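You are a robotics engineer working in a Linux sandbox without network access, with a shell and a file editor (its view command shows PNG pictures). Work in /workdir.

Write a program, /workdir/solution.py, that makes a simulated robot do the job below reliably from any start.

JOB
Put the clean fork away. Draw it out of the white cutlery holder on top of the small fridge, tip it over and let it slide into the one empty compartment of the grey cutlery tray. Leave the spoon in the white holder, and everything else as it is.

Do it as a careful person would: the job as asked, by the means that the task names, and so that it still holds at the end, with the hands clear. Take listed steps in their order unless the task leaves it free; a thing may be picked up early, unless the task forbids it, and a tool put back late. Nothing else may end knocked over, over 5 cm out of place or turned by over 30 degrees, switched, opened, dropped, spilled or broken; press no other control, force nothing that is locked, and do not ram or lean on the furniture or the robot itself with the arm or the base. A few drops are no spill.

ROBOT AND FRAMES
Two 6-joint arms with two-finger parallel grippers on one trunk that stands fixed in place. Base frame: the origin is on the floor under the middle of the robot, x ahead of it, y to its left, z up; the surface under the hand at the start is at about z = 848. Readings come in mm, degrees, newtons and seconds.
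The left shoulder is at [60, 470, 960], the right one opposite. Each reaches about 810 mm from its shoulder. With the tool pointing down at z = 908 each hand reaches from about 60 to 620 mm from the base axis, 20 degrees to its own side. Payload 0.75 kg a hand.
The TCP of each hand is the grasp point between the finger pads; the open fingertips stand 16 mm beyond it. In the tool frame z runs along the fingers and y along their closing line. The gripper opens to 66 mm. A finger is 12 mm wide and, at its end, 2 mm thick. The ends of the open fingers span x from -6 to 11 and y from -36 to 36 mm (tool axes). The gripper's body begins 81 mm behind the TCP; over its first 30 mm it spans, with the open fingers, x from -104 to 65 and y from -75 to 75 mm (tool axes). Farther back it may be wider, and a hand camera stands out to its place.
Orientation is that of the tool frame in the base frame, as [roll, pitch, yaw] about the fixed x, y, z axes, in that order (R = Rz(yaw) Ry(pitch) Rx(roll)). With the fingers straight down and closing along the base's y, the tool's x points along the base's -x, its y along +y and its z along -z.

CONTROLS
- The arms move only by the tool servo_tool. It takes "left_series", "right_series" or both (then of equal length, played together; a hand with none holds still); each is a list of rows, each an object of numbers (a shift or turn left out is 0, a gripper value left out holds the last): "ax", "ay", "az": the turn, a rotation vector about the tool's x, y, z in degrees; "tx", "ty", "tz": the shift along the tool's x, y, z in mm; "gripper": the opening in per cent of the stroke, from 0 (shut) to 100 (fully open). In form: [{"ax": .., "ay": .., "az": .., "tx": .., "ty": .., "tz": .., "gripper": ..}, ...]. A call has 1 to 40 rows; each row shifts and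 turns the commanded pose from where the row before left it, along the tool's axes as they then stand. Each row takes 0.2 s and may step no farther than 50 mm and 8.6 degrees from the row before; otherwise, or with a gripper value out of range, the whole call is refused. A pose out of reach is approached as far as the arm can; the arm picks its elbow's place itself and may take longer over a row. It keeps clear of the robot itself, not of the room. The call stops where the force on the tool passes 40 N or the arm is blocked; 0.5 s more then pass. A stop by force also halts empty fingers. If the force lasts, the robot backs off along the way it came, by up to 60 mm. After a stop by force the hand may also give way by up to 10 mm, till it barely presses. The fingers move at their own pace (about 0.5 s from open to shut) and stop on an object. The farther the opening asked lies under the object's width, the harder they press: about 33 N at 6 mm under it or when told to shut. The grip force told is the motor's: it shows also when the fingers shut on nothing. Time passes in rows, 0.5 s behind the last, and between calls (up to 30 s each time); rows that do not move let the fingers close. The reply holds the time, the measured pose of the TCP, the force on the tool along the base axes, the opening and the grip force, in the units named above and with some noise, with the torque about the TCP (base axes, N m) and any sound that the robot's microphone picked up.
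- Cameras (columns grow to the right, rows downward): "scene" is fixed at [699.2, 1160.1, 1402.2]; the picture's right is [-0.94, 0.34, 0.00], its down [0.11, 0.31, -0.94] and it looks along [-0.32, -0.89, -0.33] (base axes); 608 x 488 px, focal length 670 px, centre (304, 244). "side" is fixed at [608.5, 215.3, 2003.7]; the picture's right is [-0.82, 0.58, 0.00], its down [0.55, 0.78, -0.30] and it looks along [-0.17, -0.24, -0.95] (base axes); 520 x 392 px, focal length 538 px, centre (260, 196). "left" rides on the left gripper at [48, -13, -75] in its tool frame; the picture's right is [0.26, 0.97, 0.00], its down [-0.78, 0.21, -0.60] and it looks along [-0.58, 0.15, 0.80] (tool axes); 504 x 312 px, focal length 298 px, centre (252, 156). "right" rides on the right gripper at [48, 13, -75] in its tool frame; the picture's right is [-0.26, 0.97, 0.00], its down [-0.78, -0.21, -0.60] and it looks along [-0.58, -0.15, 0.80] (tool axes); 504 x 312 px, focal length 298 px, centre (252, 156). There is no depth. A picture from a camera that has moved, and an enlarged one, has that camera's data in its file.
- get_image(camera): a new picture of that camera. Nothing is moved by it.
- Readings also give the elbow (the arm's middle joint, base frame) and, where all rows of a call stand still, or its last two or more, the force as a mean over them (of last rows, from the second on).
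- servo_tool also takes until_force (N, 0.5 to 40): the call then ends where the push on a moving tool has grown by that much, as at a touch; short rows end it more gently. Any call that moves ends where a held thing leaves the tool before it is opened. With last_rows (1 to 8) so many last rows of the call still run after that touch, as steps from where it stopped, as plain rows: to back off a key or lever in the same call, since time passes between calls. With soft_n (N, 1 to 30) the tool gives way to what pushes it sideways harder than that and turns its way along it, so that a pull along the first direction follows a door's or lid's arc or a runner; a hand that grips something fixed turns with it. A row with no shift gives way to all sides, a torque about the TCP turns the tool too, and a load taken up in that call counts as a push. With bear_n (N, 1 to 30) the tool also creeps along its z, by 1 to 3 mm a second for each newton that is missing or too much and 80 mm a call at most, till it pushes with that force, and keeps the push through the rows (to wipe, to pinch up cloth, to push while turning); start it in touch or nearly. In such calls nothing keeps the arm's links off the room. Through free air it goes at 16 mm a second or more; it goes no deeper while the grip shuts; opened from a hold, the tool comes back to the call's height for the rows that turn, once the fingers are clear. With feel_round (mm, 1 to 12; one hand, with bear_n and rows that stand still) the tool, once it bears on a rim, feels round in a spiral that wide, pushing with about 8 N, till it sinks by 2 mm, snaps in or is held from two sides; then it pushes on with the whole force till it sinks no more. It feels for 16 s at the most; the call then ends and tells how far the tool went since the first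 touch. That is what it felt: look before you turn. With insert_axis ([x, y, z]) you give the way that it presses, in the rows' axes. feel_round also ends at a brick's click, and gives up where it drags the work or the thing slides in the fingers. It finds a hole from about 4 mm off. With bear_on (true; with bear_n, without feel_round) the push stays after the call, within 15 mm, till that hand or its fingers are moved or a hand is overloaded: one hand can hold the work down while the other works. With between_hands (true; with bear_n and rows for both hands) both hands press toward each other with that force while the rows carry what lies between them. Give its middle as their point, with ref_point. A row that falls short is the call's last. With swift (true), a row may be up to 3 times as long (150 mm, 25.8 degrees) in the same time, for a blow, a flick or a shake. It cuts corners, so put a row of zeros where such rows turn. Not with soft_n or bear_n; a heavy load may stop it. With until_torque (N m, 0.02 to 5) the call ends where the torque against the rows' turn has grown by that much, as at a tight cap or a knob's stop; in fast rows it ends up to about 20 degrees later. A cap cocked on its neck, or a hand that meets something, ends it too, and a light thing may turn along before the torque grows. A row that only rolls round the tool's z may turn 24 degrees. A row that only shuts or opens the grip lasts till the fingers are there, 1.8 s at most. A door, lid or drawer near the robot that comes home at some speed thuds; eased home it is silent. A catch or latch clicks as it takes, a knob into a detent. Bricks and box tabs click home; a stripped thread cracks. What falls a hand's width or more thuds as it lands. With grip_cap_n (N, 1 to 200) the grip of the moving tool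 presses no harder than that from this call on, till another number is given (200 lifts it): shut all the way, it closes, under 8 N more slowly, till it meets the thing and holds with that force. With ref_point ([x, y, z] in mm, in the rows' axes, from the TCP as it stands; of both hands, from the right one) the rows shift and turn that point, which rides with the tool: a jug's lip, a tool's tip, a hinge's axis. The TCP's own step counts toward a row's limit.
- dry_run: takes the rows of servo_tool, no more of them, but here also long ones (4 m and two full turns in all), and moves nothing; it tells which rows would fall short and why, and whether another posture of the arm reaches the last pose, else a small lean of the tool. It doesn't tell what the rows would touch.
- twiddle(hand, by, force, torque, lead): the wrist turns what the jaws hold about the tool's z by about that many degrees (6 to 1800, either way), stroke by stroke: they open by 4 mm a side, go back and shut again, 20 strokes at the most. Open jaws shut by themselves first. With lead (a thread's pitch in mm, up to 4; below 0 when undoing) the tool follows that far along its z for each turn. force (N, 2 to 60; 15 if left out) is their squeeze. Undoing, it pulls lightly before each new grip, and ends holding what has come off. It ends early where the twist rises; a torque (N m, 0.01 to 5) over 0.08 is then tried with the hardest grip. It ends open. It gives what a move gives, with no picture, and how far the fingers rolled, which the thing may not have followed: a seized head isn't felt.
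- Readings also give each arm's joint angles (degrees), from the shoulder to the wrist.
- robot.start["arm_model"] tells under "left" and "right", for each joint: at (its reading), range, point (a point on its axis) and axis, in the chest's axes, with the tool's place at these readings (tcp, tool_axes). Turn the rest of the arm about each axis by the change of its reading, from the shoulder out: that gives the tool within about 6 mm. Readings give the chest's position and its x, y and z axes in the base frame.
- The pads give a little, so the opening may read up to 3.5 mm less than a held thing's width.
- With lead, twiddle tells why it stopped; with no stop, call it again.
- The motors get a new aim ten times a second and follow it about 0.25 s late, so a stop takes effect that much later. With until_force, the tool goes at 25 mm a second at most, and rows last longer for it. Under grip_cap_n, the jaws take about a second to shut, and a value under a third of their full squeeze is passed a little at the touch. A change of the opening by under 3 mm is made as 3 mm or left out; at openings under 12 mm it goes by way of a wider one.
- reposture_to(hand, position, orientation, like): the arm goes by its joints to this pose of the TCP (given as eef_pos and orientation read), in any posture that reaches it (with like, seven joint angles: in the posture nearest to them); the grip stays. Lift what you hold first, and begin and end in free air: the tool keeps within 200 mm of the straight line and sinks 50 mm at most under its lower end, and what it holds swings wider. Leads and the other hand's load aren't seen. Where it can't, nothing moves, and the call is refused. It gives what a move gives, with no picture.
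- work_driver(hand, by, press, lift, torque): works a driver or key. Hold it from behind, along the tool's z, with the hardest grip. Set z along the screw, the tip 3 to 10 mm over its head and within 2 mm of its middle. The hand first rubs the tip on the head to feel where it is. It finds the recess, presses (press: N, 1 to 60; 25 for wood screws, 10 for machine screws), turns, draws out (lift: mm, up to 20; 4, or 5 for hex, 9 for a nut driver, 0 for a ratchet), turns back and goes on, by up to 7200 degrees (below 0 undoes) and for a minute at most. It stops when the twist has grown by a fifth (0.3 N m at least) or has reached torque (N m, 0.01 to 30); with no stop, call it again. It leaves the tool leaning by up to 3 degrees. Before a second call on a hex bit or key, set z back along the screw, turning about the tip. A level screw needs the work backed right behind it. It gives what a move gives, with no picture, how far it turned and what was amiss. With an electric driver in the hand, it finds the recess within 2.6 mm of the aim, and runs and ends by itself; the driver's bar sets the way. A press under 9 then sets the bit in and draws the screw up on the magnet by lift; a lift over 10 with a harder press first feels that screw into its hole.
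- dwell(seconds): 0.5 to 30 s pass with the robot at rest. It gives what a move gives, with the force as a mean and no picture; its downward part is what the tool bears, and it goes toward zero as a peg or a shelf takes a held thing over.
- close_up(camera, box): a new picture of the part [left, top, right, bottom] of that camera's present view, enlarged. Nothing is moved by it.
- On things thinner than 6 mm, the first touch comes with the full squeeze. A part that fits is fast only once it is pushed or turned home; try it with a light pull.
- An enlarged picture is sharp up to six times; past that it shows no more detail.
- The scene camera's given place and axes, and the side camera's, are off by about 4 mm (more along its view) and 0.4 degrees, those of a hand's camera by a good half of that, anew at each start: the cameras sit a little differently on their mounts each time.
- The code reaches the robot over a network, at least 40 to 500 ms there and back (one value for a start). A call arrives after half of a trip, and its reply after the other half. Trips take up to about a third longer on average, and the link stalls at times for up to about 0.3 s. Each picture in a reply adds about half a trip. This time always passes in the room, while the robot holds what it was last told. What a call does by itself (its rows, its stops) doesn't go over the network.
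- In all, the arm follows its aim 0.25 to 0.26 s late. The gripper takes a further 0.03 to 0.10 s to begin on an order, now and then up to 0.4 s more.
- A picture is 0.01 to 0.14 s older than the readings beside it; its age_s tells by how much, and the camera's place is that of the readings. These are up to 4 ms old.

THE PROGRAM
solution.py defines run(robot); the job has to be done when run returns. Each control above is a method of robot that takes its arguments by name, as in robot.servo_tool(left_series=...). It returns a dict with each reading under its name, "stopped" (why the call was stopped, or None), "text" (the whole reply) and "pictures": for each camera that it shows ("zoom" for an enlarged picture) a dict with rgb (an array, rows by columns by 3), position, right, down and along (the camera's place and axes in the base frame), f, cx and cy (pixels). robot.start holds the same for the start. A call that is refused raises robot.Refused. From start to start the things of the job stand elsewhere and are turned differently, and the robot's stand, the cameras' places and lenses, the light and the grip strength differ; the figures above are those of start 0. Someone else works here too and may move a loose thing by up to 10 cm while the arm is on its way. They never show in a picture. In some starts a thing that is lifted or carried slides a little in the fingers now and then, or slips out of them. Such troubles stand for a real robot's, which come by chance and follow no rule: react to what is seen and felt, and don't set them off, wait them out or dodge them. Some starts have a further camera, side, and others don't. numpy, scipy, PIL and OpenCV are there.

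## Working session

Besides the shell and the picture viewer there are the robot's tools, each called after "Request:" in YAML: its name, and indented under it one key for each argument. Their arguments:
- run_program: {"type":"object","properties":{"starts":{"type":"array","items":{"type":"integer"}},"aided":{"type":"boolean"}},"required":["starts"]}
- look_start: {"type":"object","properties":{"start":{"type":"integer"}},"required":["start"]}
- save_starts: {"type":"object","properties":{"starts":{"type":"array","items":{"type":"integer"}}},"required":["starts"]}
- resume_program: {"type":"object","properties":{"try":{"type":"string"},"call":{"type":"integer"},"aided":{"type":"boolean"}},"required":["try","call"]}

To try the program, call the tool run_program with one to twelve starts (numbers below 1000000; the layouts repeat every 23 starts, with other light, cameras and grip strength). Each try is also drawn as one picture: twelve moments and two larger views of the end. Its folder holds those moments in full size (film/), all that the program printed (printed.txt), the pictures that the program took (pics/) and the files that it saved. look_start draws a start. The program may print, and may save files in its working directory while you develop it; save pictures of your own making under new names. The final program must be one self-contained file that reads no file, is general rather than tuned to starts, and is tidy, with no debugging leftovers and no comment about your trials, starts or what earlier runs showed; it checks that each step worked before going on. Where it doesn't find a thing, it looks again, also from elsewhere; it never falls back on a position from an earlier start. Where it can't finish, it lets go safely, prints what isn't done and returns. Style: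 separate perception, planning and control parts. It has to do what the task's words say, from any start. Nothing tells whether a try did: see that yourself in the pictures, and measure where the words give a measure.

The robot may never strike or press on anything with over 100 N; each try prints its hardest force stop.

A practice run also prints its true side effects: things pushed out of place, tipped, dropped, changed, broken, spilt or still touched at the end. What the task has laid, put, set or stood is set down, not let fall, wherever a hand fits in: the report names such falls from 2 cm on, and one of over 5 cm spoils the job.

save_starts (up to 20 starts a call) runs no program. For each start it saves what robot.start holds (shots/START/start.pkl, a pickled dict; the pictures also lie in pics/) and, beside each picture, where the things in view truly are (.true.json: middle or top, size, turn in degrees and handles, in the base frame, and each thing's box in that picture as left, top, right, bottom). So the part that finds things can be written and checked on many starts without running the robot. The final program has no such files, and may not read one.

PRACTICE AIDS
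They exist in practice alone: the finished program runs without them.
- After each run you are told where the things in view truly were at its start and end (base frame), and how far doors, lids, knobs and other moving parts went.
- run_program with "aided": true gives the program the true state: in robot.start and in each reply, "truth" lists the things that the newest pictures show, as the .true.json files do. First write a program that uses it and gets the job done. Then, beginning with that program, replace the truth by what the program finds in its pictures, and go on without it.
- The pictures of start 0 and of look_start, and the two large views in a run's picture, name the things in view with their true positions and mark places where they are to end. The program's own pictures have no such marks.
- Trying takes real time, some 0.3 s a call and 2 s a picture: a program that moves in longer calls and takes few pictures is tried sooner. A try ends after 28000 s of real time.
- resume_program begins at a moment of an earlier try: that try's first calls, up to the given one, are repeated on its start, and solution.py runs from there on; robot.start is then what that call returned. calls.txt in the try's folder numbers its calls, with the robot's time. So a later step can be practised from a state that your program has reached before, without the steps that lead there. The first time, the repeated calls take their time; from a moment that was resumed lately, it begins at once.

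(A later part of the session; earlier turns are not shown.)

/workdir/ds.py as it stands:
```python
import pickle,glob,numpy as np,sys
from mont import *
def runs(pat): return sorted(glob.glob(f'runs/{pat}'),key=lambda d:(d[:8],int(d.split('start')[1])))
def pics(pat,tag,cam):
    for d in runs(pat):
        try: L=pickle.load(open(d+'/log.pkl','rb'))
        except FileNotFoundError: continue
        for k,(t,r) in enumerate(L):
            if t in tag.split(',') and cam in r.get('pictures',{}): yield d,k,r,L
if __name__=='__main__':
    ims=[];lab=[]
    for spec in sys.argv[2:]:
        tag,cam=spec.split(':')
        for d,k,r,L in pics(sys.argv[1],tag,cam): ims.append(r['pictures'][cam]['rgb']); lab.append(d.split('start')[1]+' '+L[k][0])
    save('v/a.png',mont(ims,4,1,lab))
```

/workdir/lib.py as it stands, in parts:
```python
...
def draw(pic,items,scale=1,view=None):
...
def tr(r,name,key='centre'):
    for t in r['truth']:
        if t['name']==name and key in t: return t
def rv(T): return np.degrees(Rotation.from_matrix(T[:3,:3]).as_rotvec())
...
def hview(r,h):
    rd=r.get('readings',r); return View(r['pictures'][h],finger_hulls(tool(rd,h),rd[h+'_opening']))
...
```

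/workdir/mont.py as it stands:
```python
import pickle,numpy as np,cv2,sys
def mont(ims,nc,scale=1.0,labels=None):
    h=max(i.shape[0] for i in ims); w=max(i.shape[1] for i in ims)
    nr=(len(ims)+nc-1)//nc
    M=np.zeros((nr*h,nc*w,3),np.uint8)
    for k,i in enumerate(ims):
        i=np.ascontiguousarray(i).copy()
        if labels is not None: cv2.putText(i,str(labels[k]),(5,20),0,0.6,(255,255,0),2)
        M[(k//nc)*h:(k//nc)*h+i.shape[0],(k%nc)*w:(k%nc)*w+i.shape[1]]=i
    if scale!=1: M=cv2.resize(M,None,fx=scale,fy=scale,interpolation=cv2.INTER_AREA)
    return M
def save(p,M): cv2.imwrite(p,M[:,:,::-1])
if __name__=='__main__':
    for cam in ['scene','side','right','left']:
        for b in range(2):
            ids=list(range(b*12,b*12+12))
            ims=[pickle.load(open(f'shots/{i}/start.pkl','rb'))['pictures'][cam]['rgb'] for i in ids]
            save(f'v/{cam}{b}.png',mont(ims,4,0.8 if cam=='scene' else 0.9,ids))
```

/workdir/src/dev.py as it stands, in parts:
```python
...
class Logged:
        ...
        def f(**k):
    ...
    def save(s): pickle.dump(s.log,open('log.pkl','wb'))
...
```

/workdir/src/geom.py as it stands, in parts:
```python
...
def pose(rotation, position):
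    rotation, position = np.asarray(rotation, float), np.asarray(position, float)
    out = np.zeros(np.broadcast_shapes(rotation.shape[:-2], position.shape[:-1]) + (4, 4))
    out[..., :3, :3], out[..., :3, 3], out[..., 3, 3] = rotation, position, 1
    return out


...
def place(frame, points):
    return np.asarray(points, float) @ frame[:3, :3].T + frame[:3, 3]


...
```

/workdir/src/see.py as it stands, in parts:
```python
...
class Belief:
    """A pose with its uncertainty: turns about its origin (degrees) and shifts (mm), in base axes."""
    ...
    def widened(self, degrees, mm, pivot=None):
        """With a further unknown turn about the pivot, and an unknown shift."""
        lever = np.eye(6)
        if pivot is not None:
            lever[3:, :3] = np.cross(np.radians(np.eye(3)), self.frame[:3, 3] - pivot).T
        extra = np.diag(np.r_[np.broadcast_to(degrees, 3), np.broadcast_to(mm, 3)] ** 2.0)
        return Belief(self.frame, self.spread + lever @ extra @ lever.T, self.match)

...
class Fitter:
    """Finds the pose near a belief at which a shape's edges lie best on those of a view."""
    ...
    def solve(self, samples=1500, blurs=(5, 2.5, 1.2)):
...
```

View /workdir/v/a.png

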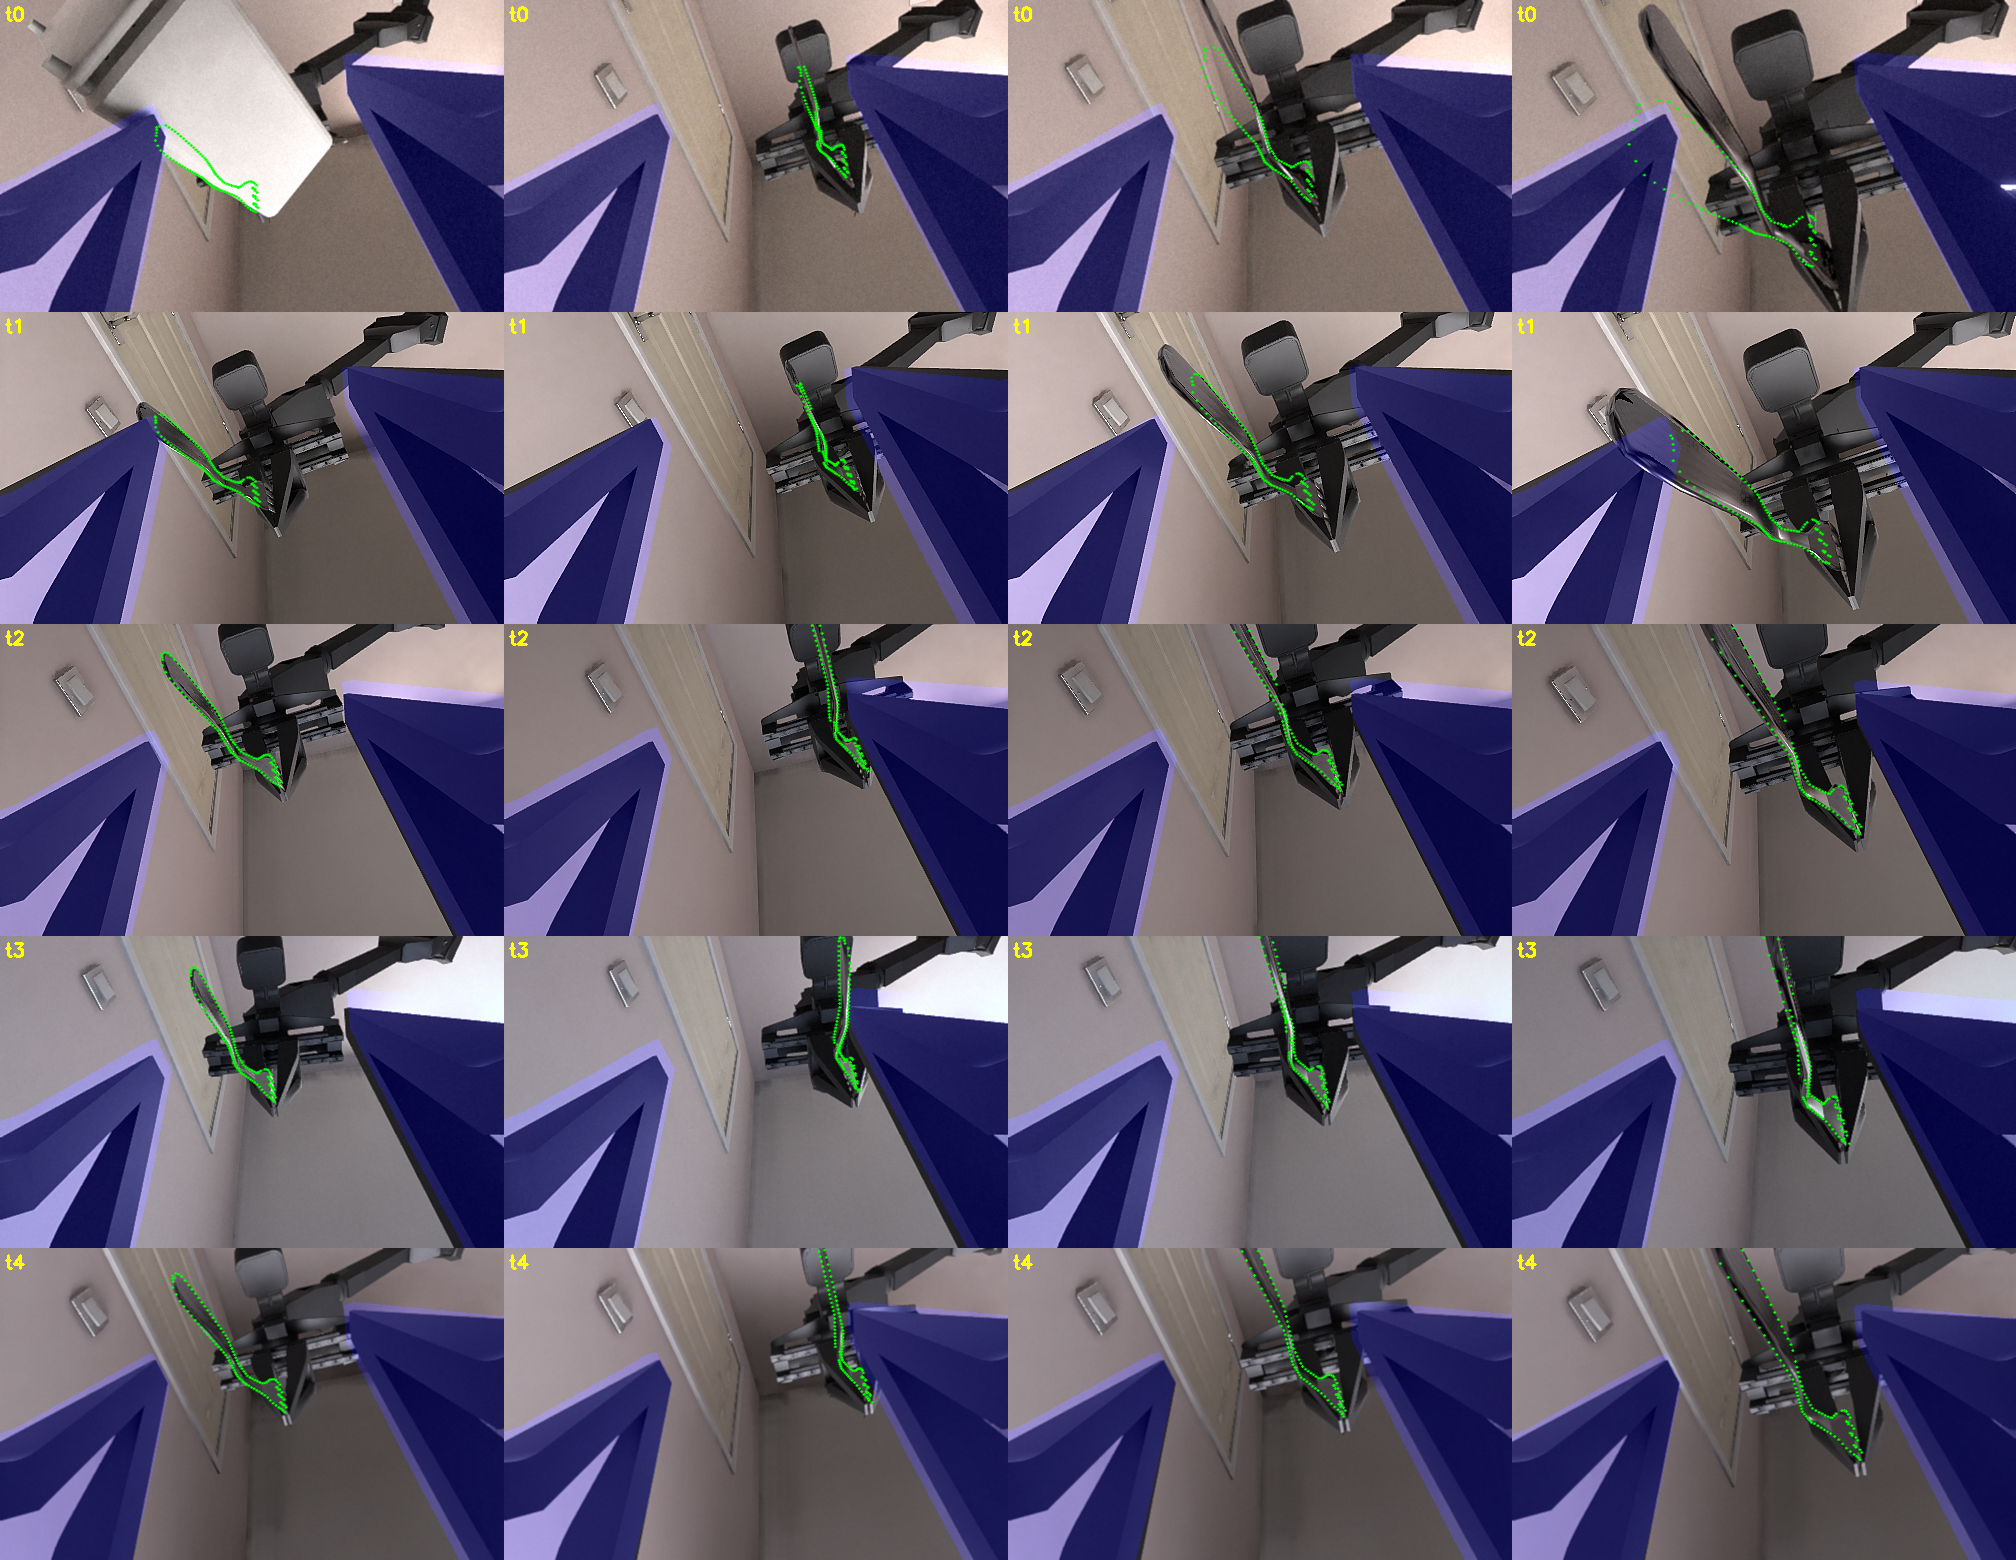

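```bash
cd /workdir; cat > t19.py <<'E'
from lib import *
import sys
ims=[];lab=[]
for d,k,r,L in pics('009*','high','right'):
    b=Belief(pose(np.eye(3),(580,-200,850)),[1,1,8,70,70,2]); row=[]
    for tag,r in L:
        if tag not in('survey','high','mid','low','down','end') or 'right' not in r.get('pictures',{}): continue
        v=hview(r,'right'); piv=v.eye-60*v.camera[:3,2]
        if tag=='survey': t=tr(r,'cutlery tray')
        b1=b.widened(*((2.5,6) if tag in('survey','high','end') else (1.5,3)),piv); f=Fitter(v,TRAY,b1).solve(samples=5000,blurs=(9,5,2.5,1.2))
        q=[-17,48,4]
        print(d[-7:],'%6s m %.2f'%(tag,f.match),'err',place(f.frame,q)-[*t['centre'][:2],850]-q,rv(f.frame),np.sqrt(np.diag(f.spread)),'tcp',place(np.linalg.inv(f.frame),r['readings']['right_eef_pos']))
        b=f
        if tag!='survey': ims.append(draw(r['pictures']['right'],[(TRAY,f.frame)],1,v)); lab.append(d[-2:])
save('v/a.png',mont(ims,5,.8,lab))
E
python3 t19.py
```

```text
_start2 survey m 0.53 err [ 9.7  6.5 13.3] [ 0.3 -2.4 -0.1] [1.  0.7 0.6 1.9 0.9 2.3] tcp [-173.9   -6.3  308.3]
_start2   high m 0.47 err [ 3.4 12.1 12.2] [ 0.9 -1.8  0.7] [0.7 1.1 0.8 2.6 1.1 2. ] tcp [-172.    25.4  211.7]
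_start2    mid m 0.35 err [ 1.  10.3  9.9] [ 0.7 -1.2  0.9] [0.7 1.  1.  2.2 1.2 1.3] tcp [-100.    39.3  126.5]
_start2    low m 0.16 err [0.  7.5 7.8] [ 0.7 -0.9  0.6] [0.9 1.  1.2 4.1 0.8 1.2] tcp [-15.2  41.6  76.9]
_start2   down m 0.04 err [-0.5  7.9  5.6] [ 0.8 -0.6  0.7] [1.4 1.6 1.8 5.6 1.9 1.7] tcp [-16.1  39.3  21.6]
_start2    end m 0.53 err [4.2 7.7 9.9] [ 0.6 -2.   0.8] [0.6 0.7 0.6 5.3 0.7 1.3] tcp [-116.8   27.7  161. ]
_start3 survey m 0.44 err [ 13.5 -22.3   6.3] [-0.1 -0.7 -4.2] [1.  0.7 0.6 2.5 1.2 2.8] tcp [-273.   -79.3  315.5]
_start3   high m 0.40 err [ 1.7 -7.8  1.5] [ 1.3  0.7 -2.8] [0.9 1.1 0.9 2.7 1.4 2.3] tcp [-178.3   34.2  208.3]
_start3    mid m 0.24 err [ 0.1 -3.2 -0.1] [ 1.2  0.9 -2.5] [1.  1.2 1.2 2.3 1.4 2. ] tcp [-103.9   47.7  132.8]
_start3    low m 0.15 err [-0.   1.1 -2. ] [ 2.   1.  -2.5] [1.1 1.2 1.3 4.5 1.  2.2] tcp [-19.2  50.1  81.7]
_start3   down m 0.04 err [-0.7  1.7 -2.2] [ 1.9  1.3 -2.5] [1.5 1.3 1.7 5.5 1.9 2.3] tcp [-17.   47.1  29.7]
_start3    end m 0.50 err [ 4.4 -6.   3.5] [-0.  -0.5 -3.6] [0.8 0.6 0.5 2.3 0.7 1.4] tcp [-120.9   31.2  156.1]
_start4 survey m 0.48 err [ 3.2 -6.6  2.8] [-1.3 -0.7 -1.1] [1.1 0.7 0.6 2.1 1.  2.5] tcp [-198.2   -4.1  312.5]
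_start4   high m 0.45 err [ 2.5 -1.3  3.5] [-0.9 -0.5 -0.6] [0.8 1.1 0.8 2.8 1.2 2. ] tcp [-175.9   27.5  215.2]
_start4    mid m 0.44 err [2.3 1.1 2.6] [-0.7 -0.4 -0.1] [0.7 1.  1.  2.1 1.1 1.3] tcp [-103.6   44.5  133. ]
_start4    low m 0.19 err [1.9 2.3 1.9] [-0.6 -0.3 -0. ] [0.9 0.9 1.2 4.1 0.8 1.3] tcp [-18.3  45.2  81.9]
_start4   down m 0.03 err [1.8 1.8 1.6] [-0.6 -0.2 -0.2] [1.4 1.6 1.8 5.7 2.1 2. ] tcp [-20.5  45.7  21.7]
_start4    end m 0.52 err [ 2.3 -0.7  1.8] [-0.7 -0.4 -0.2] [0.7 0.8 0.6 5.3 0.7 1.4] tcp [-120.3   29.1  164.7]
_start6 survey m 0.47 err [ 7.5 -5.4  6.4] [-2.1 -1.6  2.5] [1.1 0.8 0.6 2.  1.  2.5] tcp [-181.7    1.8  315. ]
_start6   high m 0.46 err [5.3 0.3 7.4] [-2.5 -1.5  3.3] [0.8 1.2 0.8 2.7 1.1 2.2] tcp [-175.5   31.7  213. ]
_start6    mid m 0.37 err [4.8 1.2 5.2] [-2.7 -1.3  3.8] [0.7 1.1 1.  2.2 1.1 1.4] tcp [-103.4   45.4  132.6]
_start6    low m 0.18 err [ 4.2 -2.4  4. ] [-2.7 -1.   3.2] [0.9 1.  1.2 4.1 0.9 1.3] tcp [-19.3  45.9  80.5]
_start6   down m 0.04 err [4.3 0.3 3.3] [-2.1 -1.   3.5] [1.4 1.6 1.8 5.7 2.1 2. ] tcp [-22.7  47.2  21.1]
_start6    end m 0.49 err [ 5.2 -2.1  4. ] [-2.4 -1.5  3.7] [0.7 0.6 0.6 1.7 0.7 1.5] tcp [-120.7   34.2  164. ]
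_start8 survey m 0.43 err [-2.6  4.4  7.7] [-0.4 -0.6  1.2] [1.  0.7 0.7 2.9 1.3 2.9] tcp [-305.3  -52.2  314.9]
_start8   high m 0.47 err [-3.1  3.4  5.1] [-0.6 -0.5  1.3] [1.  1.1 0.9 2.6 1.4 2.8] tcp [-169.7   25.9  207.8]
_start8    mid m 0.29 err [-4.2  2.6  3.9] [-0.6 -0.5  1.3] [1.2 1.2 1.2 2.  1.4 3. ] tcp [-96.7  45.7 132.6]
_start8    low m 0.18 err [-4.   0.1  3.6] [-1.1 -0.5  0.9] [1.2 1.2 1.3 4.3 0.9 2.3] tcp [-11.8  46.1  80.3]
_start8   down m 0.07 err [-4.3 -0.   3.2] [-1.5 -0.4  1.2] [1.7 1.3 1.8 5.3 3.6 4. ] tcp [-11.4  46.4  24.1]
_start8    end m 0.50 err [-3.4  0.4  4.4] [-0.7 -0.5  1.5] [0.8 0.6 0.5 1.8 0.7 1.4] tcp [-115.4   30.3  150.2]
start11 survey m 0.49 err [ 1.   1.6 11. ] [-0.3 -1.4 -1.1] [1.  0.7 0.6 2.2 1.2 2.4] tcp [-265.6   43.3  307.2]
start11   high m 0.46 err [-3.   5.2  9.7] [ 0.3 -0.9 -0.7] [0.7 1.1 0.9 3.  1.2 2. ] tcp [-167.2   24.1  209.4]
start11    mid m 0.32 err [-2.8  5.8  8. ] [ 0.3 -0.7 -0.5] [0.7 1.  1.1 2.5 1.2 1.3] tcp [-96.2  41.4 128.2]
start11    low m 0.16 err [-3.5  5.6  7. ] [ 0.2 -0.4 -0.7] [0.9 1.1 1.3 4.5 0.9 1.2] tcp [-12.2  43.2  76.4]
start11   down m 0.03 err [-3.   7.5  7.7] [ 0.7 -0.5 -0.5] [1.4 1.7 1.9 5.9 2.1 1.7] tcp [-13.8  40.2  18.4]
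start11    end m 0.52 err [-1.3  2.4  8.9] [ 0.2 -1.  -0.6] [0.7 0.8 0.6 5.3 0.7 1.4] tcp [-115.6   27.9  156.8]
```

View /workdir/v/a.png

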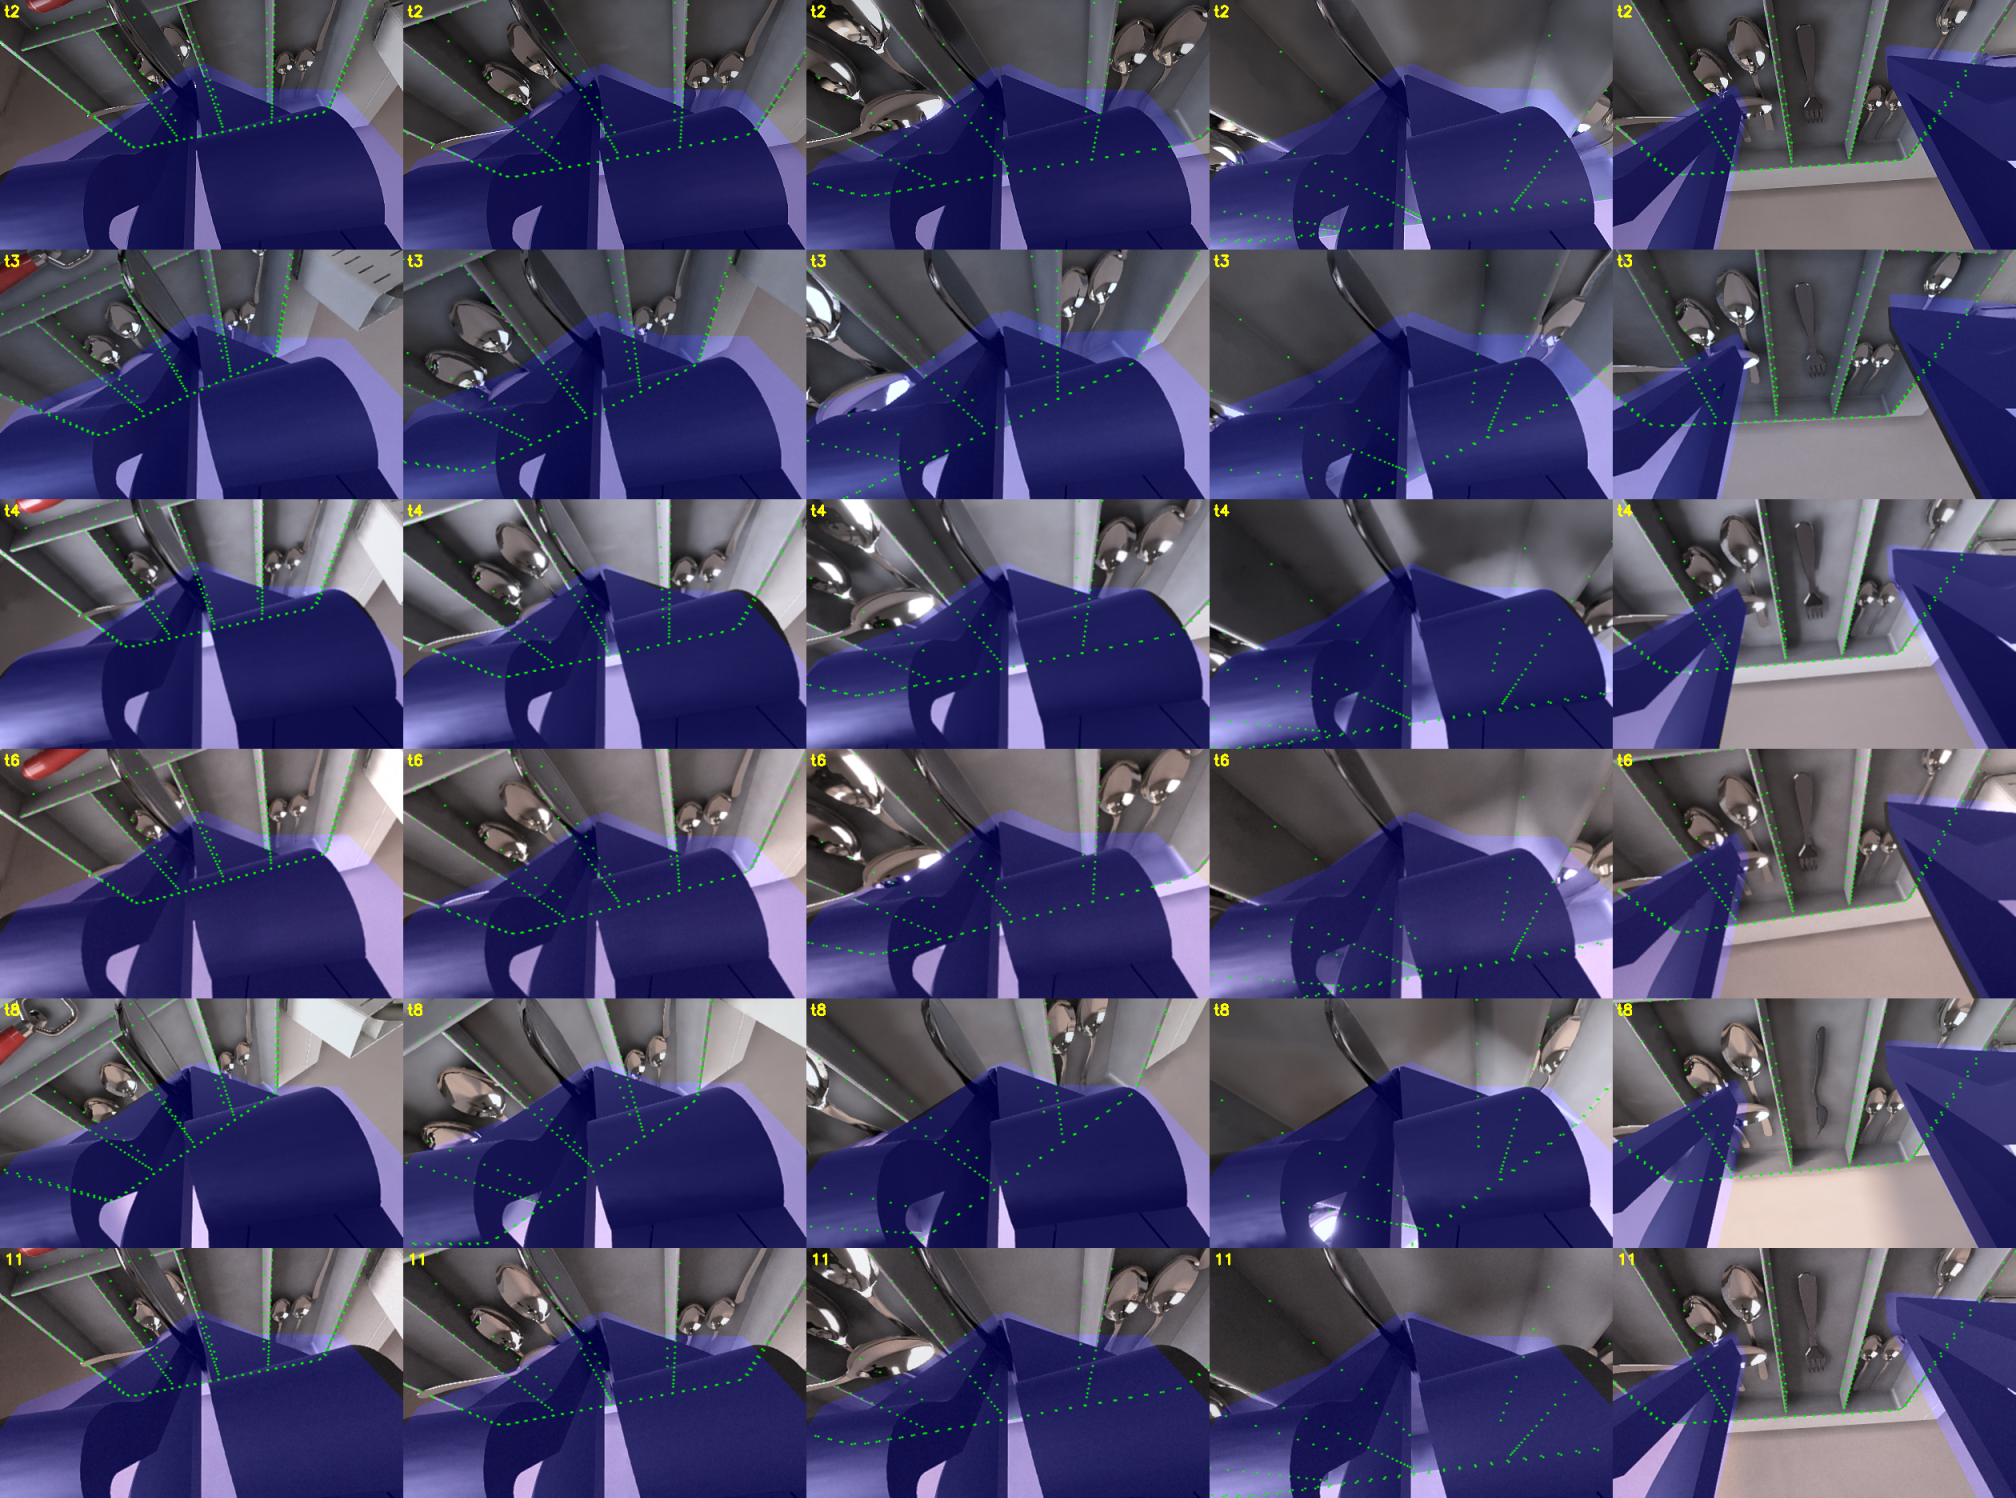

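```bash
cd /workdir; cat src/e3.py src/e4.py; for d in runs/00[3-8]*; do echo == $d; tail -n 22 $d/printed.txt | cut -c1-230; done
```

```text
def run(robot):
    x=X(robot); VIEWS=True
    try:
        r=robot.start; report(x,r,'start')
        t=truth(r,'fork'); f=np.array(t['centre'])+[-25,9,57]
        R=frame((.08,-.95,-.30),(-1,0,-.22))
        if r['left_eef_pos'][1]<400: x.move('left',pose(x.cmd['left'][:3,:3],[350,300,1150]),'up',40,8)
        r=go(x,'left',pose(R,f-R[:,2]*100+[0,0,30]),'L100',n=0,mm=40,deg=8)
        r=x.call('img','get_image',camera='left'); report(x,r,'L100')
        t=truth(r,'fork'); f=np.array(t['centre'])+fork_axis(t)*62
        r=go(x,'left',pose(R,f-R[:,2]*40+[1,0,0]),'L40',grip=70)
        r=x.call('img','get_image',camera='left'); report(x,r,'L40')
        t=truth(r,'fork'); f=np.array(t['centre'])+fork_axis(t)*62
        r=go(x,'left',pose(R,f+[1,0,0]),'L0',mm=10,keep=True)
        r=x.call('img','get_image',camera='left'); report(x,r,'L0')
        r=x.move('left',x.cmd['left'],'shut',grip=0); report(x,r,'shut')
        r=go(x,'left',pose(R,f+[-12,4,70]),'lift',mm=12,n=0); report(x,r,'lift')
        r=go(x,'left',pose(frame((.3,-.93,-.18),(-1,0,-.2)),f+[-25,6,195]),'lift',mm=15,n=1,tol=5); report(x,r,'lift')
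        if r['left_opening']<1: print('LOST',r['text']); x.call('img','get_image',camera='side'); return
        a=np.array([.709,.41,.574]); w=rotv(a*np.radians(-5))@np.array([-.5,.866,0]); up=np.cross(a,w)
        r=go(x,'left',pose(frame(-.45*a-.89*w,up)@rotv([0,0,-.12]),[540,-20,1140]),'carry',n=1,tol=5); report(x,r,'carry')
        if r['left_opening']<1: print('LOST',r['text']); x.call('img','get_image',camera='side'); return
        r=x.call('img','get_image',camera='side'); report(x,r,'hand')
        t=truth(r,'fork'); c=np.array(t['centre']); a=fork_axis(t)
        if a@(read_pose(x.last,'left')[:3,3]-c)<0: a=-a
        up=unit(up-a*(up@a)); w=np.cross(up,a); print(a,w,up)
        zoom_at(x,'side',c,130); zoom_at(x,'scene',c,130)
        G=c-a*40
        if VIEWS:
          for th,back,sh in((-10,70,-20),(10,80,-30),(25,80,-40)):
            th=np.radians(th); Rr=frame(-up*np.cos(th)+a*np.sin(th),w)
            r=go(x,'right',pose(Rr,G-Rr[:,2]*back-Rr[:,0]*sh),'view',n=0)
            r=x.call('img','get_image',camera='right'); report(x,r,'view')
            zoom_at(x,'right',c,80,pic=r['pictures']['right'])
        th=np.radians(25); Rr=frame(-up*np.cos(th)+a*np.sin(th),w)
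        r=go(x,'right',pose(Rr,G-Rr[:,2]*40),'pre')
        r=x.call('img','get_image',camera='right'); report(x,r,'pre')
        r=go(x,'right',pose(Rr,G-Rr[:,2]*2),'in',keep=True,mm=10)
        r=x.call('img','get_image',camera='right'); report(x,r,'in')
        zoom_at(x,'side',c,100); zoom_at(x,'scene',c,100)
        r=x.move('right',x.cmd['right'],'shut',grip=0); report(x,r,'shut')
        r=x.call('img','get_image',camera='right')
        r=x.move('left',x.cmd['left'],'open',grip=60); report(x,r,'open')
        r=x.call('img','get_image',camera='left')
        T=x.cmd['left'].copy(); T[:3,3]-=T[:3,2]*70; r=x.move('left',T,'back'); report(x,r,'back')
        r=x.call('img','get_image',camera='left')
        T[:3,3]+=[-60,150,40]; r=x.move('left',T,'back'); 
        g=np.array(truth(r,'cutlery tray','top')['top']); Rr=frame((.423,0,-.906),(0,1,0))
        r=go(x,'right',pose(Rr,g+[-65,0,100]),'over',n=1); report(x,r,'over')
        r=x.call('img','get_image',camera='right'); report(x,r,'over')
        r=go(x,'right',pose(Rr,g+[-65,0,22]),'down',mm=10); report(x,r,'down')
        r=x.call('img','get_image',camera='right'); report(x,r,'down')
        zoom_at(x,'scene',g,130)
        r=x.move('right',x.cmd['right'],'open',grip=45); report(x,r,'open')
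        r=go(x,'right',pose(Rr,g+[-110,0,130]),'up',n=0)
        r=go(x,'right',pose(frame((0,0,-1),(0,1,0)),g+[-170,-20,170]),'look',n=0,grip=100)
        r=x.call('img','get_image',camera='right'); report(x,r,'end')
        zoom_at(x,'side',g,150)
    finally: x.save()
def cam_pose_tool(h):
    s=1 if h=='left' else -1
    R=Rot.from_matrix(np.column_stack([[.26*s,.97,0],[-.78,.21*s,-.6],[-.58,.15*s,.8]])).as_matrix()
    return pose(R,[48,-13*s,-75])
def look(h,P,along,down,dist):
    al=unit(along); dn=unit(down-al*(al@down))
    return pose(np.column_stack([np.cross(dn,al),dn,al]),P-al*dist)@np.linalg.inv(cam_pose_tool(h))
def run(robot):
    x=X(robot)
    try:
        r=go(x,'left',pose(frame((.1,-.99,-.12),(-1,0,0)),[500,0,1190]),'show',n=0)
        r=x.call('img','get_image',camera='side'); report(x,r,'hand')
        c=np.array(truth(r,'fork')['centre']); up=np.array([0,0,1.])
        for al,d in(((1,0.0,0),190),((.7,.7,0),190),((0.1,1,0),190),((-.1,1,0),190)):
            r=go(x,'right',look('right',c,al,up,d),'view',n=1)
            r=x.call('img','get_image',camera='right'); report(x,r,'view'); p=r['pictures']['right']
            for dz in(-50,0,50): zoom_at(x,'right',c+[0,0,dz],65,pic=p)
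    finally: x.save()
== runs/003_start19
img get_image t None real 0.7 stop None ['left']
zoom close_up t None real 0.6 stop None ['zoom']
2.52 times; it has an f, cx and cy of its own
{'position': array([ 491. ,  258.1, 1127.4]), 'right': array([-0.9862, -0.1654,  0.0066]), 'down': array([-0.146 ,  0.8504, -0.5056]), 'along': array([ 0.0781, -0.4996, -0.8628]), 'f': 748.9, 'cx': 249.5, 'cy': 334.6, 'age_s': 0.1
Lb servo_tool t 15.2 real 3.7 stop None []
   err [ 2.6 -0.2 -7.   0.2  1.1  0.5] [36.0, -4.6, 0.0, 115.7, -3.1, 10.2, 4.0] [12.2, -8.3, 1.8] 66.0 0.0
img get_image t None real 1.0 stop None ['left']
Lc servo_tool t 17.4 real 1.5 stop None []
   err [-2.3  2.8  1.4 -0.1  0.1 -0.2] [56.7, 3.1, 0.0, 111.0, -79.3, 45.5, 103.5] [-5.4, 10.0, -2.7] 66.0 0.1
img get_image t None real 0.6 stop None ['left']
zoom close_up t None real 0.6 stop None ['zoom']
zoom close_up t None real 0.9 stop None ['zoom']
zoom close_up t None real 0.7 stop None ['zoom']
Ra servo_tool t 19.8 real 1.5 stop None []
   err [-2.  -3.1  0.6  0.2 -0.1 -0.1] [45.2, 19.7, 0.0, 52.5, 0.1, 107.6, 45.4] [-16.7, -16.8, -15.4] 66.0 0.1
img get_image t None real 0.8 stop None ['right']
Rb servo_tool t 22.3 real 1.6 stop None []
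   err [ 0.   0.1  7.2  1.   0.1 -0.4] [46.0, 26.0, 0.0, 73.4, -23.8, 60.6, 54.7] [3.4, 2.7, 7.4] 20.0 0.1
img get_image t None real 1.1 stop None ['right']
Rc servo_tool t 23.7 real 1.0 stop None []
   err [-0.5 -0.1  8.1  0.9 -0.1  0.2] [46.0, 28.8, 0.0, 80.5, -26.6, 51.3, 59.2] [2.6, 4.1, 7.2] 0.0 25.2
img get_image t None real 0.7 stop None ['right']
== runs/004_start19
left_joint angles: [17.0, 16.1, 0.0, 73.3, 64.3, 72.9, 89.3]
left_elbow: [193.9, 428.9, 1232.0]
right_eef_pos: [269.5, -107.3, 1076.1]
right_orientation: [-179.5, -0.3, -179.8]
right_wrist_force: [2.4, 4.2, 2.7]
right_torque: [-0.04, 0.09, -0.02]
right_opening: 66.0
right_grip_force: 0.0
right_joint angles: [60.0, 12.5, 0.0, 70.6, 0.0, 97.5, 59.7]
right_elbow: [122.1, -363.0, 1240.1]
left joints allow a turn about the tool's z of: [260.0, -80.0]
chest position: [-0.1, -0.0, 960.3]
chest axes: [[1.0, 0.0, 0.0], [0.0, 1.0, 0.0], [0.0, 0.0, 1.0]]
img get_image t None real 1.1 stop None ['left']
{'name': 'fork', 'centre': [511.0, 144.0, 1089.0], 'size': [172.0, 25.0, 13.0], 'yaw': 156.0, 'tilt': 72, 'foot_top_z': [1004.0, 1173.0]} {'name': 'cutlery holder', 'centre': [541.0, 110.0, 917.0], 'size': [95.0, 64.0, 134.0], 'ya
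zoom close_up t None real 0.8 stop None ['zoom']
zoom close_up t None real 0.7 stop None ['zoom']
Ra servo_tool t 18.1 real 3.4 stop None []
   err [-2.3 -1.   7.8  0.6 -0.2 -0.1] [67.9, 16.5, 0.0, 72.5, -54.0, 37.5, 60.0] [-0.2, 4.8, 6.4] 66.0 0.0
img get_image t None real 0.8 stop None ['right']
{'name': 'fork', 'centre': [511.0, 144.0, 1091.0], 'size': [172.0, 25.0, 13.0], 'yaw': 156.0, 'tilt': 72, 'foot_top_z': [1006.0, 1175.0]}
zoom close_up t None real 0.6 stop None ['zoom']
== runs/005_start19
img get_image t None real 0.8 stop None ['right']
  TRUE view [('fork', [466.0, 22.0, 1096.0], 33.0, 131), ('tablespoon', [533.0, 93.0, 951.0], -170.0, 63), ('cutlery holder', [540.0, 110.0, 917.0], 90.0, 0), ('cutlery tray', [541.0, -170.0, 870.0], 90.0, 0)]
Traceback (most recent call last):
  File "solution.py", line 125, in run
    zoom_at(x,'right',c,80,pic=r['pictures']['right'])
    ~~~~~~~^^^^^^^^^^^^^^^^^^^^^^^^^^^^^^^^^^^^^^^^^^^
  File "solution.py", line 74, in zoom_at
    return x.call(tag,'close_up',camera=cam,box=[int(u-a),int(v-b),int(u+a),int(v+b)])
           ~~~~~~^^^^^^^^^^^^^^^^^^^^^^^^^^^^^^^^^^^^^^^^^^^^^^^^^^^^^^^^^^^^^^^^^^^^^
  File "solution.py", line 51, in call
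    t=time.time(); r=getattr(s.r,name)(**k); LOG.append((tag,r))
                     ~~~~~~~~~~~~~~~~~^^^^^
Refused: -185 is not a number from 0 to 504
== runs/006_start19
   err [-166.   -57.5  169.   -13.4  -33.7  -48.1] [38.6, 13.1, 0.0, 97.8, -20.1, 51.7, 49.0] [15.4, 13.2, 0.8] 0.0 26.3
down+ servo_tool t 57.1 real 2.1 stop None []
   err [ -87.7 -154.5  225.1  -12.3  -34.   -48.4] [29.6, 33.2, 0.0, 69.7, -14.9, 55.2, 35.4] [-20.6, -10.7, -3.2] 0.0 25.8
down+ servo_tool t 59.0 real 2.3 stop None []
   err [  51.9 -168.3  206.3  -12.2  -34.8  -49.1] [33.7, 70.1, 0.0, 14.2, -14.5, 73.7, 35.7] [-8.6, -8.9, 4.9] 0.0 25.2
   down final [139.6 -13.8 -18.8   0.7  -1.3  -0.6]
  TRUE down [('fork', [549.0, 46.0, 873.0], 47.0, 163), ('tablespoon', [533.0, 116.0, 951.0], -165.0, 64), ('cutlery tray', [576.0, -110.0, 870.0], 97.0, 0), ('cutlery holder', [539.0, 135.0, 917.0], 97.0, 0)]
img get_image t None real 0.9 stop None ['right']
  TRUE down [('fork', [549.0, 46.0, 873.0], 47.0, 163), ('tablespoon', [533.0, 116.0, 951.0], -165.0, 64), ('cutlery tray', [576.0, -110.0, 870.0], 97.0, 0), ('cutlery holder', [539.0, 135.0, 917.0], 97.0, 0)]
zoom close_up t None real 1.3 stop None ['zoom']
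open servo_tool t 60.4 real 1.7 stop None []
   err [  57.  -169.8  215.5  -11.3  -35.9  -49.8] [33.4, 70.2, 0.0, 12.5, -14.7, 73.7, 35.6] [4.0, -1.0, 10.4] 29.4 0.0
  TRUE open [('fork', [548.0, 62.0, 873.0], 48.0, 163), ('tablespoon', [529.0, 143.0, 948.0], -180.0, 64), ('cutlery tray', [576.0, -96.0, 870.0], 97.0, 0), ('cutlery holder', [535.0, 157.0, 913.0], 95.0, 6)]
up servo_tool t 64.1 real 5.5 stop None []
   err [-102.2   96.1   27.2  -10.7  -30.4  -42.2] [72.2, 61.2, 0.0, 15.5, -58.9, 117.5, 93.2] [-3.4, -13.4, 0.8] 30.0 0.0
   up final [-102.2   96.1   27.2  -10.7  -30.4  -42.2]
look servo_tool t 65.1 real 1.3 stop None []
   err [-55.8 121.4 -18.5 -19.  -49.9 -40.2] [72.8, 61.0, 0.0, 14.5, -54.4, 118.7, 94.5] [0.2, -6.7, -0.2] 66.0 0.1
   look final [-55.8 121.4 -18.5 -19.  -49.9 -40.2]
img get_image t None real 0.8 stop None ['right']
  TRUE end [('fork', [472.0, 114.0, 873.0], 40.0, 163), ('tablespoon', [515.0, 224.0, 6.0], 65.0, 5), ('cutlery tray', [479.0, -47.0, 870.0], 93.0, 0)]
zoom close_up t None real 0.6 stop None ['zoom']
== runs/007_start19
  TRUE over [('fork', [545.0, -113.0, 957.0], -6.0, 92), ('tablespoon', [533.0, 95.0, 951.0], -175.0, 64), ('cutlery tray', [541.0, -170.0, 870.0], 90.0, 0), ('cutlery holder', [541.0, 111.0, 917.0], 89.0, 0)]
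down servo_tool t 45.0 real 2.0 stop None []
   err [ 1.5  0.9  7.6  0.7 -0.1 -0.4] [43.5, 35.6, 0.0, 74.8, -21.0, 52.4, 54.4] [4.0, 3.6, 6.7] 0.7 32.7
down+ servo_tool t 45.9 real 1.2 stop None []
   err [ 1.4  0.7  8.4  0.8  0.1 -0.4] [43.6, 36.1, 0.0, 75.3, -21.4, 52.0, 54.4] [4.7, 2.8, 5.0] 0.7 32.6
   down final [-0.1 -0.2  0.8  0.1  0.2 -0.1]
  TRUE down [('fork', [543.0, -110.0, 879.0], -5.0, 92), ('tablespoon', [533.0, 95.0, 951.0], -175.0, 64), ('cutlery tray', [541.0, -170.0, 870.0], 90.0, 0), ('cutlery holder', [541.0, 111.0, 917.0], 89.0, 0)]
img get_image t None real 0.6 stop None ['right']
  TRUE down [('fork', [543.0, -111.0, 878.0], -5.0, 92), ('tablespoon', [533.0, 95.0, 951.0], -175.0, 64), ('cutlery tray', [541.0, -170.0, 870.0], 90.0, 0), ('cutlery holder', [541.0, 111.0, 917.0], 89.0, 0)]
zoom close_up t None real 0.9 stop None ['zoom']
open servo_tool t 47.3 real 0.9 stop None []
   err [ 1.5  0.7  7.1  0.8  0.2 -0.3] [43.6, 36.1, 0.0, 75.4, -21.5, 51.9, 54.3] [3.3, 4.0, 5.0] 29.6 0.0
  TRUE open [('fork', [541.0, -105.0, 861.0], -4.0, 178), ('tablespoon', [533.0, 95.0, 951.0], -175.0, 64), ('cutlery tray', [541.0, -170.0, 870.0], 90.0, 0), ('cutlery holder', [541.0, 111.0, 917.0], 89.0, 0)]
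up servo_tool t 48.9 real 1.3 stop None []
   err [  2.7  -2.9 -20.1  -1.5   1.5  -0.3] [47.0, 25.9, 0.0, 75.1, -19.9, 65.0, 53.1] [-0.4, -2.5, -9.4] 29.6 0.2
   up final [  2.7  -2.9 -20.1  -1.5   1.5  -0.3]
look servo_tool t 50.6 real 1.0 stop None []
   err [  1.3   0.4 -11.1  -0.9   1.    0.2] [43.5, 25.1, 0.0, 63.6, 0.0, 92.6, 43.3] [-6.9, -5.5, -9.6] 65.7 0.1
   look final [  1.3   0.4 -11.1  -0.9   1.    0.2]
img get_image t None real 1.0 stop None ['right']
  TRUE end [('fork', [540.0, -106.0, 861.0], 0.0, 178), ('tablespoon', [533.0, 95.0, 951.0], -175.0, 64), ('cutlery tray', [541.0, -170.0, 870.0], 90.0, 0), ('cutlery holder', [541.0, 111.0, 917.0], 89.0, 0)]
zoom close_up t None real 0.6 stop None ['zoom']
== runs/008_start19
zoom close_up t None real 0.6 stop None ['zoom']
zoom close_up t None real 0.8 stop None ['zoom']
view servo_tool t 35.6 real 2.0 stop None []
   err [-1.8 -2.1  0.8  0.5  0.2 -0.5] [23.4, 22.2, 0.0, 64.2, 48.7, 68.9, -83.2] [-20.4, -8.8, -9.4] 66.0 0.0
view+ servo_tool t 36.8 real 1.0 stop None []
   err [-0.6 -3.2  1.6  0.4  0.1  0.1] [23.4, 23.6, 0.0, 61.7, 48.1, 70.4, -83.2] [-23.6, -10.0, -9.4] 66.0 0.0
   view final [ 1.2 -1.1  0.9 -0.1 -0.1  0.6]
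img get_image t None real 0.8 stop None ['right']
  TRUE view [('fork', [516.0, -21.0, 1122.0], 118.0, 83), ('tablespoon', [533.0, 95.0, 951.0], -175.0, 64), ('cutlery tray', [541.0, -170.0, 870.0], 90.0, 0), ('cutlery holder', [541.0, 111.0, 917.0], 89.0, 0)]
zoom close_up t None real 0.6 stop None ['zoom']
zoom close_up t None real 0.6 stop None ['zoom']
zoom close_up t None real 0.6 stop None ['zoom']
view servo_tool t 38.6 real 0.9 stop None []
   err [ 0.9 -1.2  1.1  0.1  0.3 -0.4] [21.2, 36.7, 0.0, 39.7, 50.8, 85.7, -84.4] [-28.6, -9.5, -11.9] 66.0 0.0
view+ servo_tool t 39.5 real 1.0 stop None []
   err [ 1.2 -1.8  2.3  0.6  0.3 -0.3] [21.1, 37.0, 0.0, 39.4, 51.1, 86.0, -85.0] [-21.2, -7.9, -8.1] 66.0 0.1
   view final [ 0.4 -0.6  1.3  0.4  0.   0.1]
img get_image t None real 0.6 stop None ['right']
  TRUE view [('fork', [516.0, -21.0, 1122.0], 118.0, 83), ('tablespoon', [533.0, 95.0, 951.0], -175.0, 64), ('cutlery tray', [541.0, -170.0, 870.0], 90.0, 0), ('cutlery holder', [541.0, 111.0, 917.0], 89.0, 0)]
zoom close_up t None real 0.6 stop None ['zoom']
zoom close_up t None real 0.5 stop None ['zoom']
zoom close_up t None real 0.6 stop None ['zoom']
```

```bash
cd /workdir; python3 - <<'E'
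from lib import *
for d,k,r,L in pics('009*','high','right'):
    print(d)
    for tag,r in L:
        if tag in('Lback','high','down','end') and 'right' in r.get('pictures',{}):
            t=tr(r,'fork'); rd=r['readings']; print('  ',tag,t and (t['centre'],t['yaw'],t['tilt'],t.get('foot_top_z')),rd['right_orientation'],rd['right_opening'])
E
cat runs/009_start8/printed.txt | tail -n 5 | cut -c1-300; ls runs/009_start8
```

```text
runs/009_start2
   Lback ([510.0, -25.0, 1145.0], 114.0, 81, [1063.0, 1228.0]) [-119.6, 89.4, -29.3] 1.5
   high ([375.0, -191.0, 1058.0], 9.0, 90, [1039.0, 1077.0]) [-179.7, 25.5, -179.5] 1.5
   down ([534.0, -178.0, 868.0], 9.0, 91, [852.0, 884.0]) [-179.8, 26.0, 179.8] 1.5
   end ([534.0, -185.0, 861.0], 4.0, 178, [851.0, 870.0]) [-179.6, 19.9, -165.1] 65.5
runs/009_start3
   Lback ([507.0, -31.0, 1138.0], 113.0, 79, [1057.0, 1218.0]) [-117.6, 89.9, -27.5] 1.5
   high ([472.0, -102.0, 1053.0], 14.0, 108, [1035.0, 1072.0]) [161.3, 23.4, 172.1] 1.5
   down ([631.0, -85.0, 872.0], 13.0, 109, [856.0, 888.0]) [160.2, 24.4, 171.2] 1.5
   end ([631.0, -88.0, 861.0], 10.0, 178, [851.0, 870.0]) [-180.0, 18.7, -165.3] 65.9
runs/009_start4
   Lback ([507.0, -28.0, 1142.0], 111.0, 81, [1058.0, 1225.0]) [144.3, 89.9, -125.5] 1.4
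   high ([398.0, -184.0, 1058.0], 10.0, 92, [1036.0, 1079.0]) [-179.8, 25.1, -179.6] 1.4
   down ([557.0, -170.0, 867.0], 9.0, 92, [853.0, 880.0]) [-179.7, 25.5, -179.7] 1.4
   end ([557.0, -176.0, 861.0], 6.0, 178, [851.0, 870.0]) [179.8, 19.4, -165.5] 66.1
runs/009_start6
   Lback ([488.0, -31.0, 1138.0], 105.0, 84, [1054.0, 1221.0]) [78.0, 89.9, 168.2] 1.4
   high ([376.0, -187.0, 1053.0], 7.0, 94, [1030.0, 1077.0]) [-179.8, 25.4, -179.7] 1.4
   down ([534.0, -174.0, 865.0], 7.0, 92, [850.0, 881.0]) [-179.4, 25.7, -179.1] 1.4
   end ([535.0, -184.0, 861.0], -1.0, 178, [851.0, 870.0]) [-180.0, 19.5, -165.3] 65.9
runs/009_start8
   Lback ([493.0, -20.0, 1147.0], 108.0, 83, [1064.0, 1230.0]) [-95.6, 89.7, -5.4] 0.8
   high ([513.0, -142.0, 1060.0], 7.0, 113, [1046.0, 1075.0]) [154.7, 22.1, 169.1] 0.8
   down ([671.0, -123.0, 877.0], 7.0, 113, [861.0, 893.0]) [153.4, 23.8, 168.5] 0.8
   end ([669.0, -125.0, 861.0], 2.0, 125, [844.0, 878.0]) [-180.0, 17.8, -165.3] 65.6
runs/009_start11
   Lback ([500.0, -22.0, 1146.0], 116.0, 79, [1063.0, 1228.0]) [-116.0, 89.8, -25.7] 1.1
   high ([470.0, -239.0, 1061.0], 10.0, 90, [1044.0, 1079.0]) [-179.9, 24.9, -179.8] 1.3
   down ([626.0, -221.0, 871.0], 10.0, 90, [855.0, 887.0]) [179.7, 25.7, 179.6] 1.3
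   end ([626.0, -228.0, 861.0], 6.0, 178, [851.0, 870.0]) [-179.8, 19.0, -165.1] 65.9
T76 mid: [('fork', [586, -122, 985], 7, 113), ('espoon', [636, 96, 951], -176, 64), ('y tray', [645, -170, 870], 90, 0), ('holder', [644, 111, 917], 89, 0)] L 45.2 0.1 R 0.8 27.4
T80 low: [('fork', [670, -122, 934], 8, 112), ('espoon', [636, 96, 951], -176, 64), ('y tray', [645, -170, 870], 90, 0), ('holder', [644, 111, 917], 89, 0)] L 45.2 0.1 R 0.8 26.4
T86 down: [('fork', [671, -123, 877], 7, 113), ('espoon', [636, 96, 951], -176, 64), ('y tray', [645, -170, 870], 90, 0), ('holder', [644, 111, 917], 89, 0)] L 45.2 0.0 R 0.8 27.2
T89 open: [('fork', [670, -124, 861], 2, 125), ('espoon', [636, 96, 951], -176, 64), ('y tray', [645, -171, 870], 90, 0), ('holder', [644, 111, 917], 89, 0)] L 45.2 0.0 R 27.2 0.0
T93 end: [('fork', [669, -125, 861], 2, 125), ('espoon', [636, 96, 951], -176, 64), ('y tray', [643, -171, 870], 90, 0), ('holder', [644, 111, 917], 89, 0)] L 45.2 0.1 R 65.6 0.1
calls.txt
film
film.png
log.pkl
pics
printed.txt
solution.py
```

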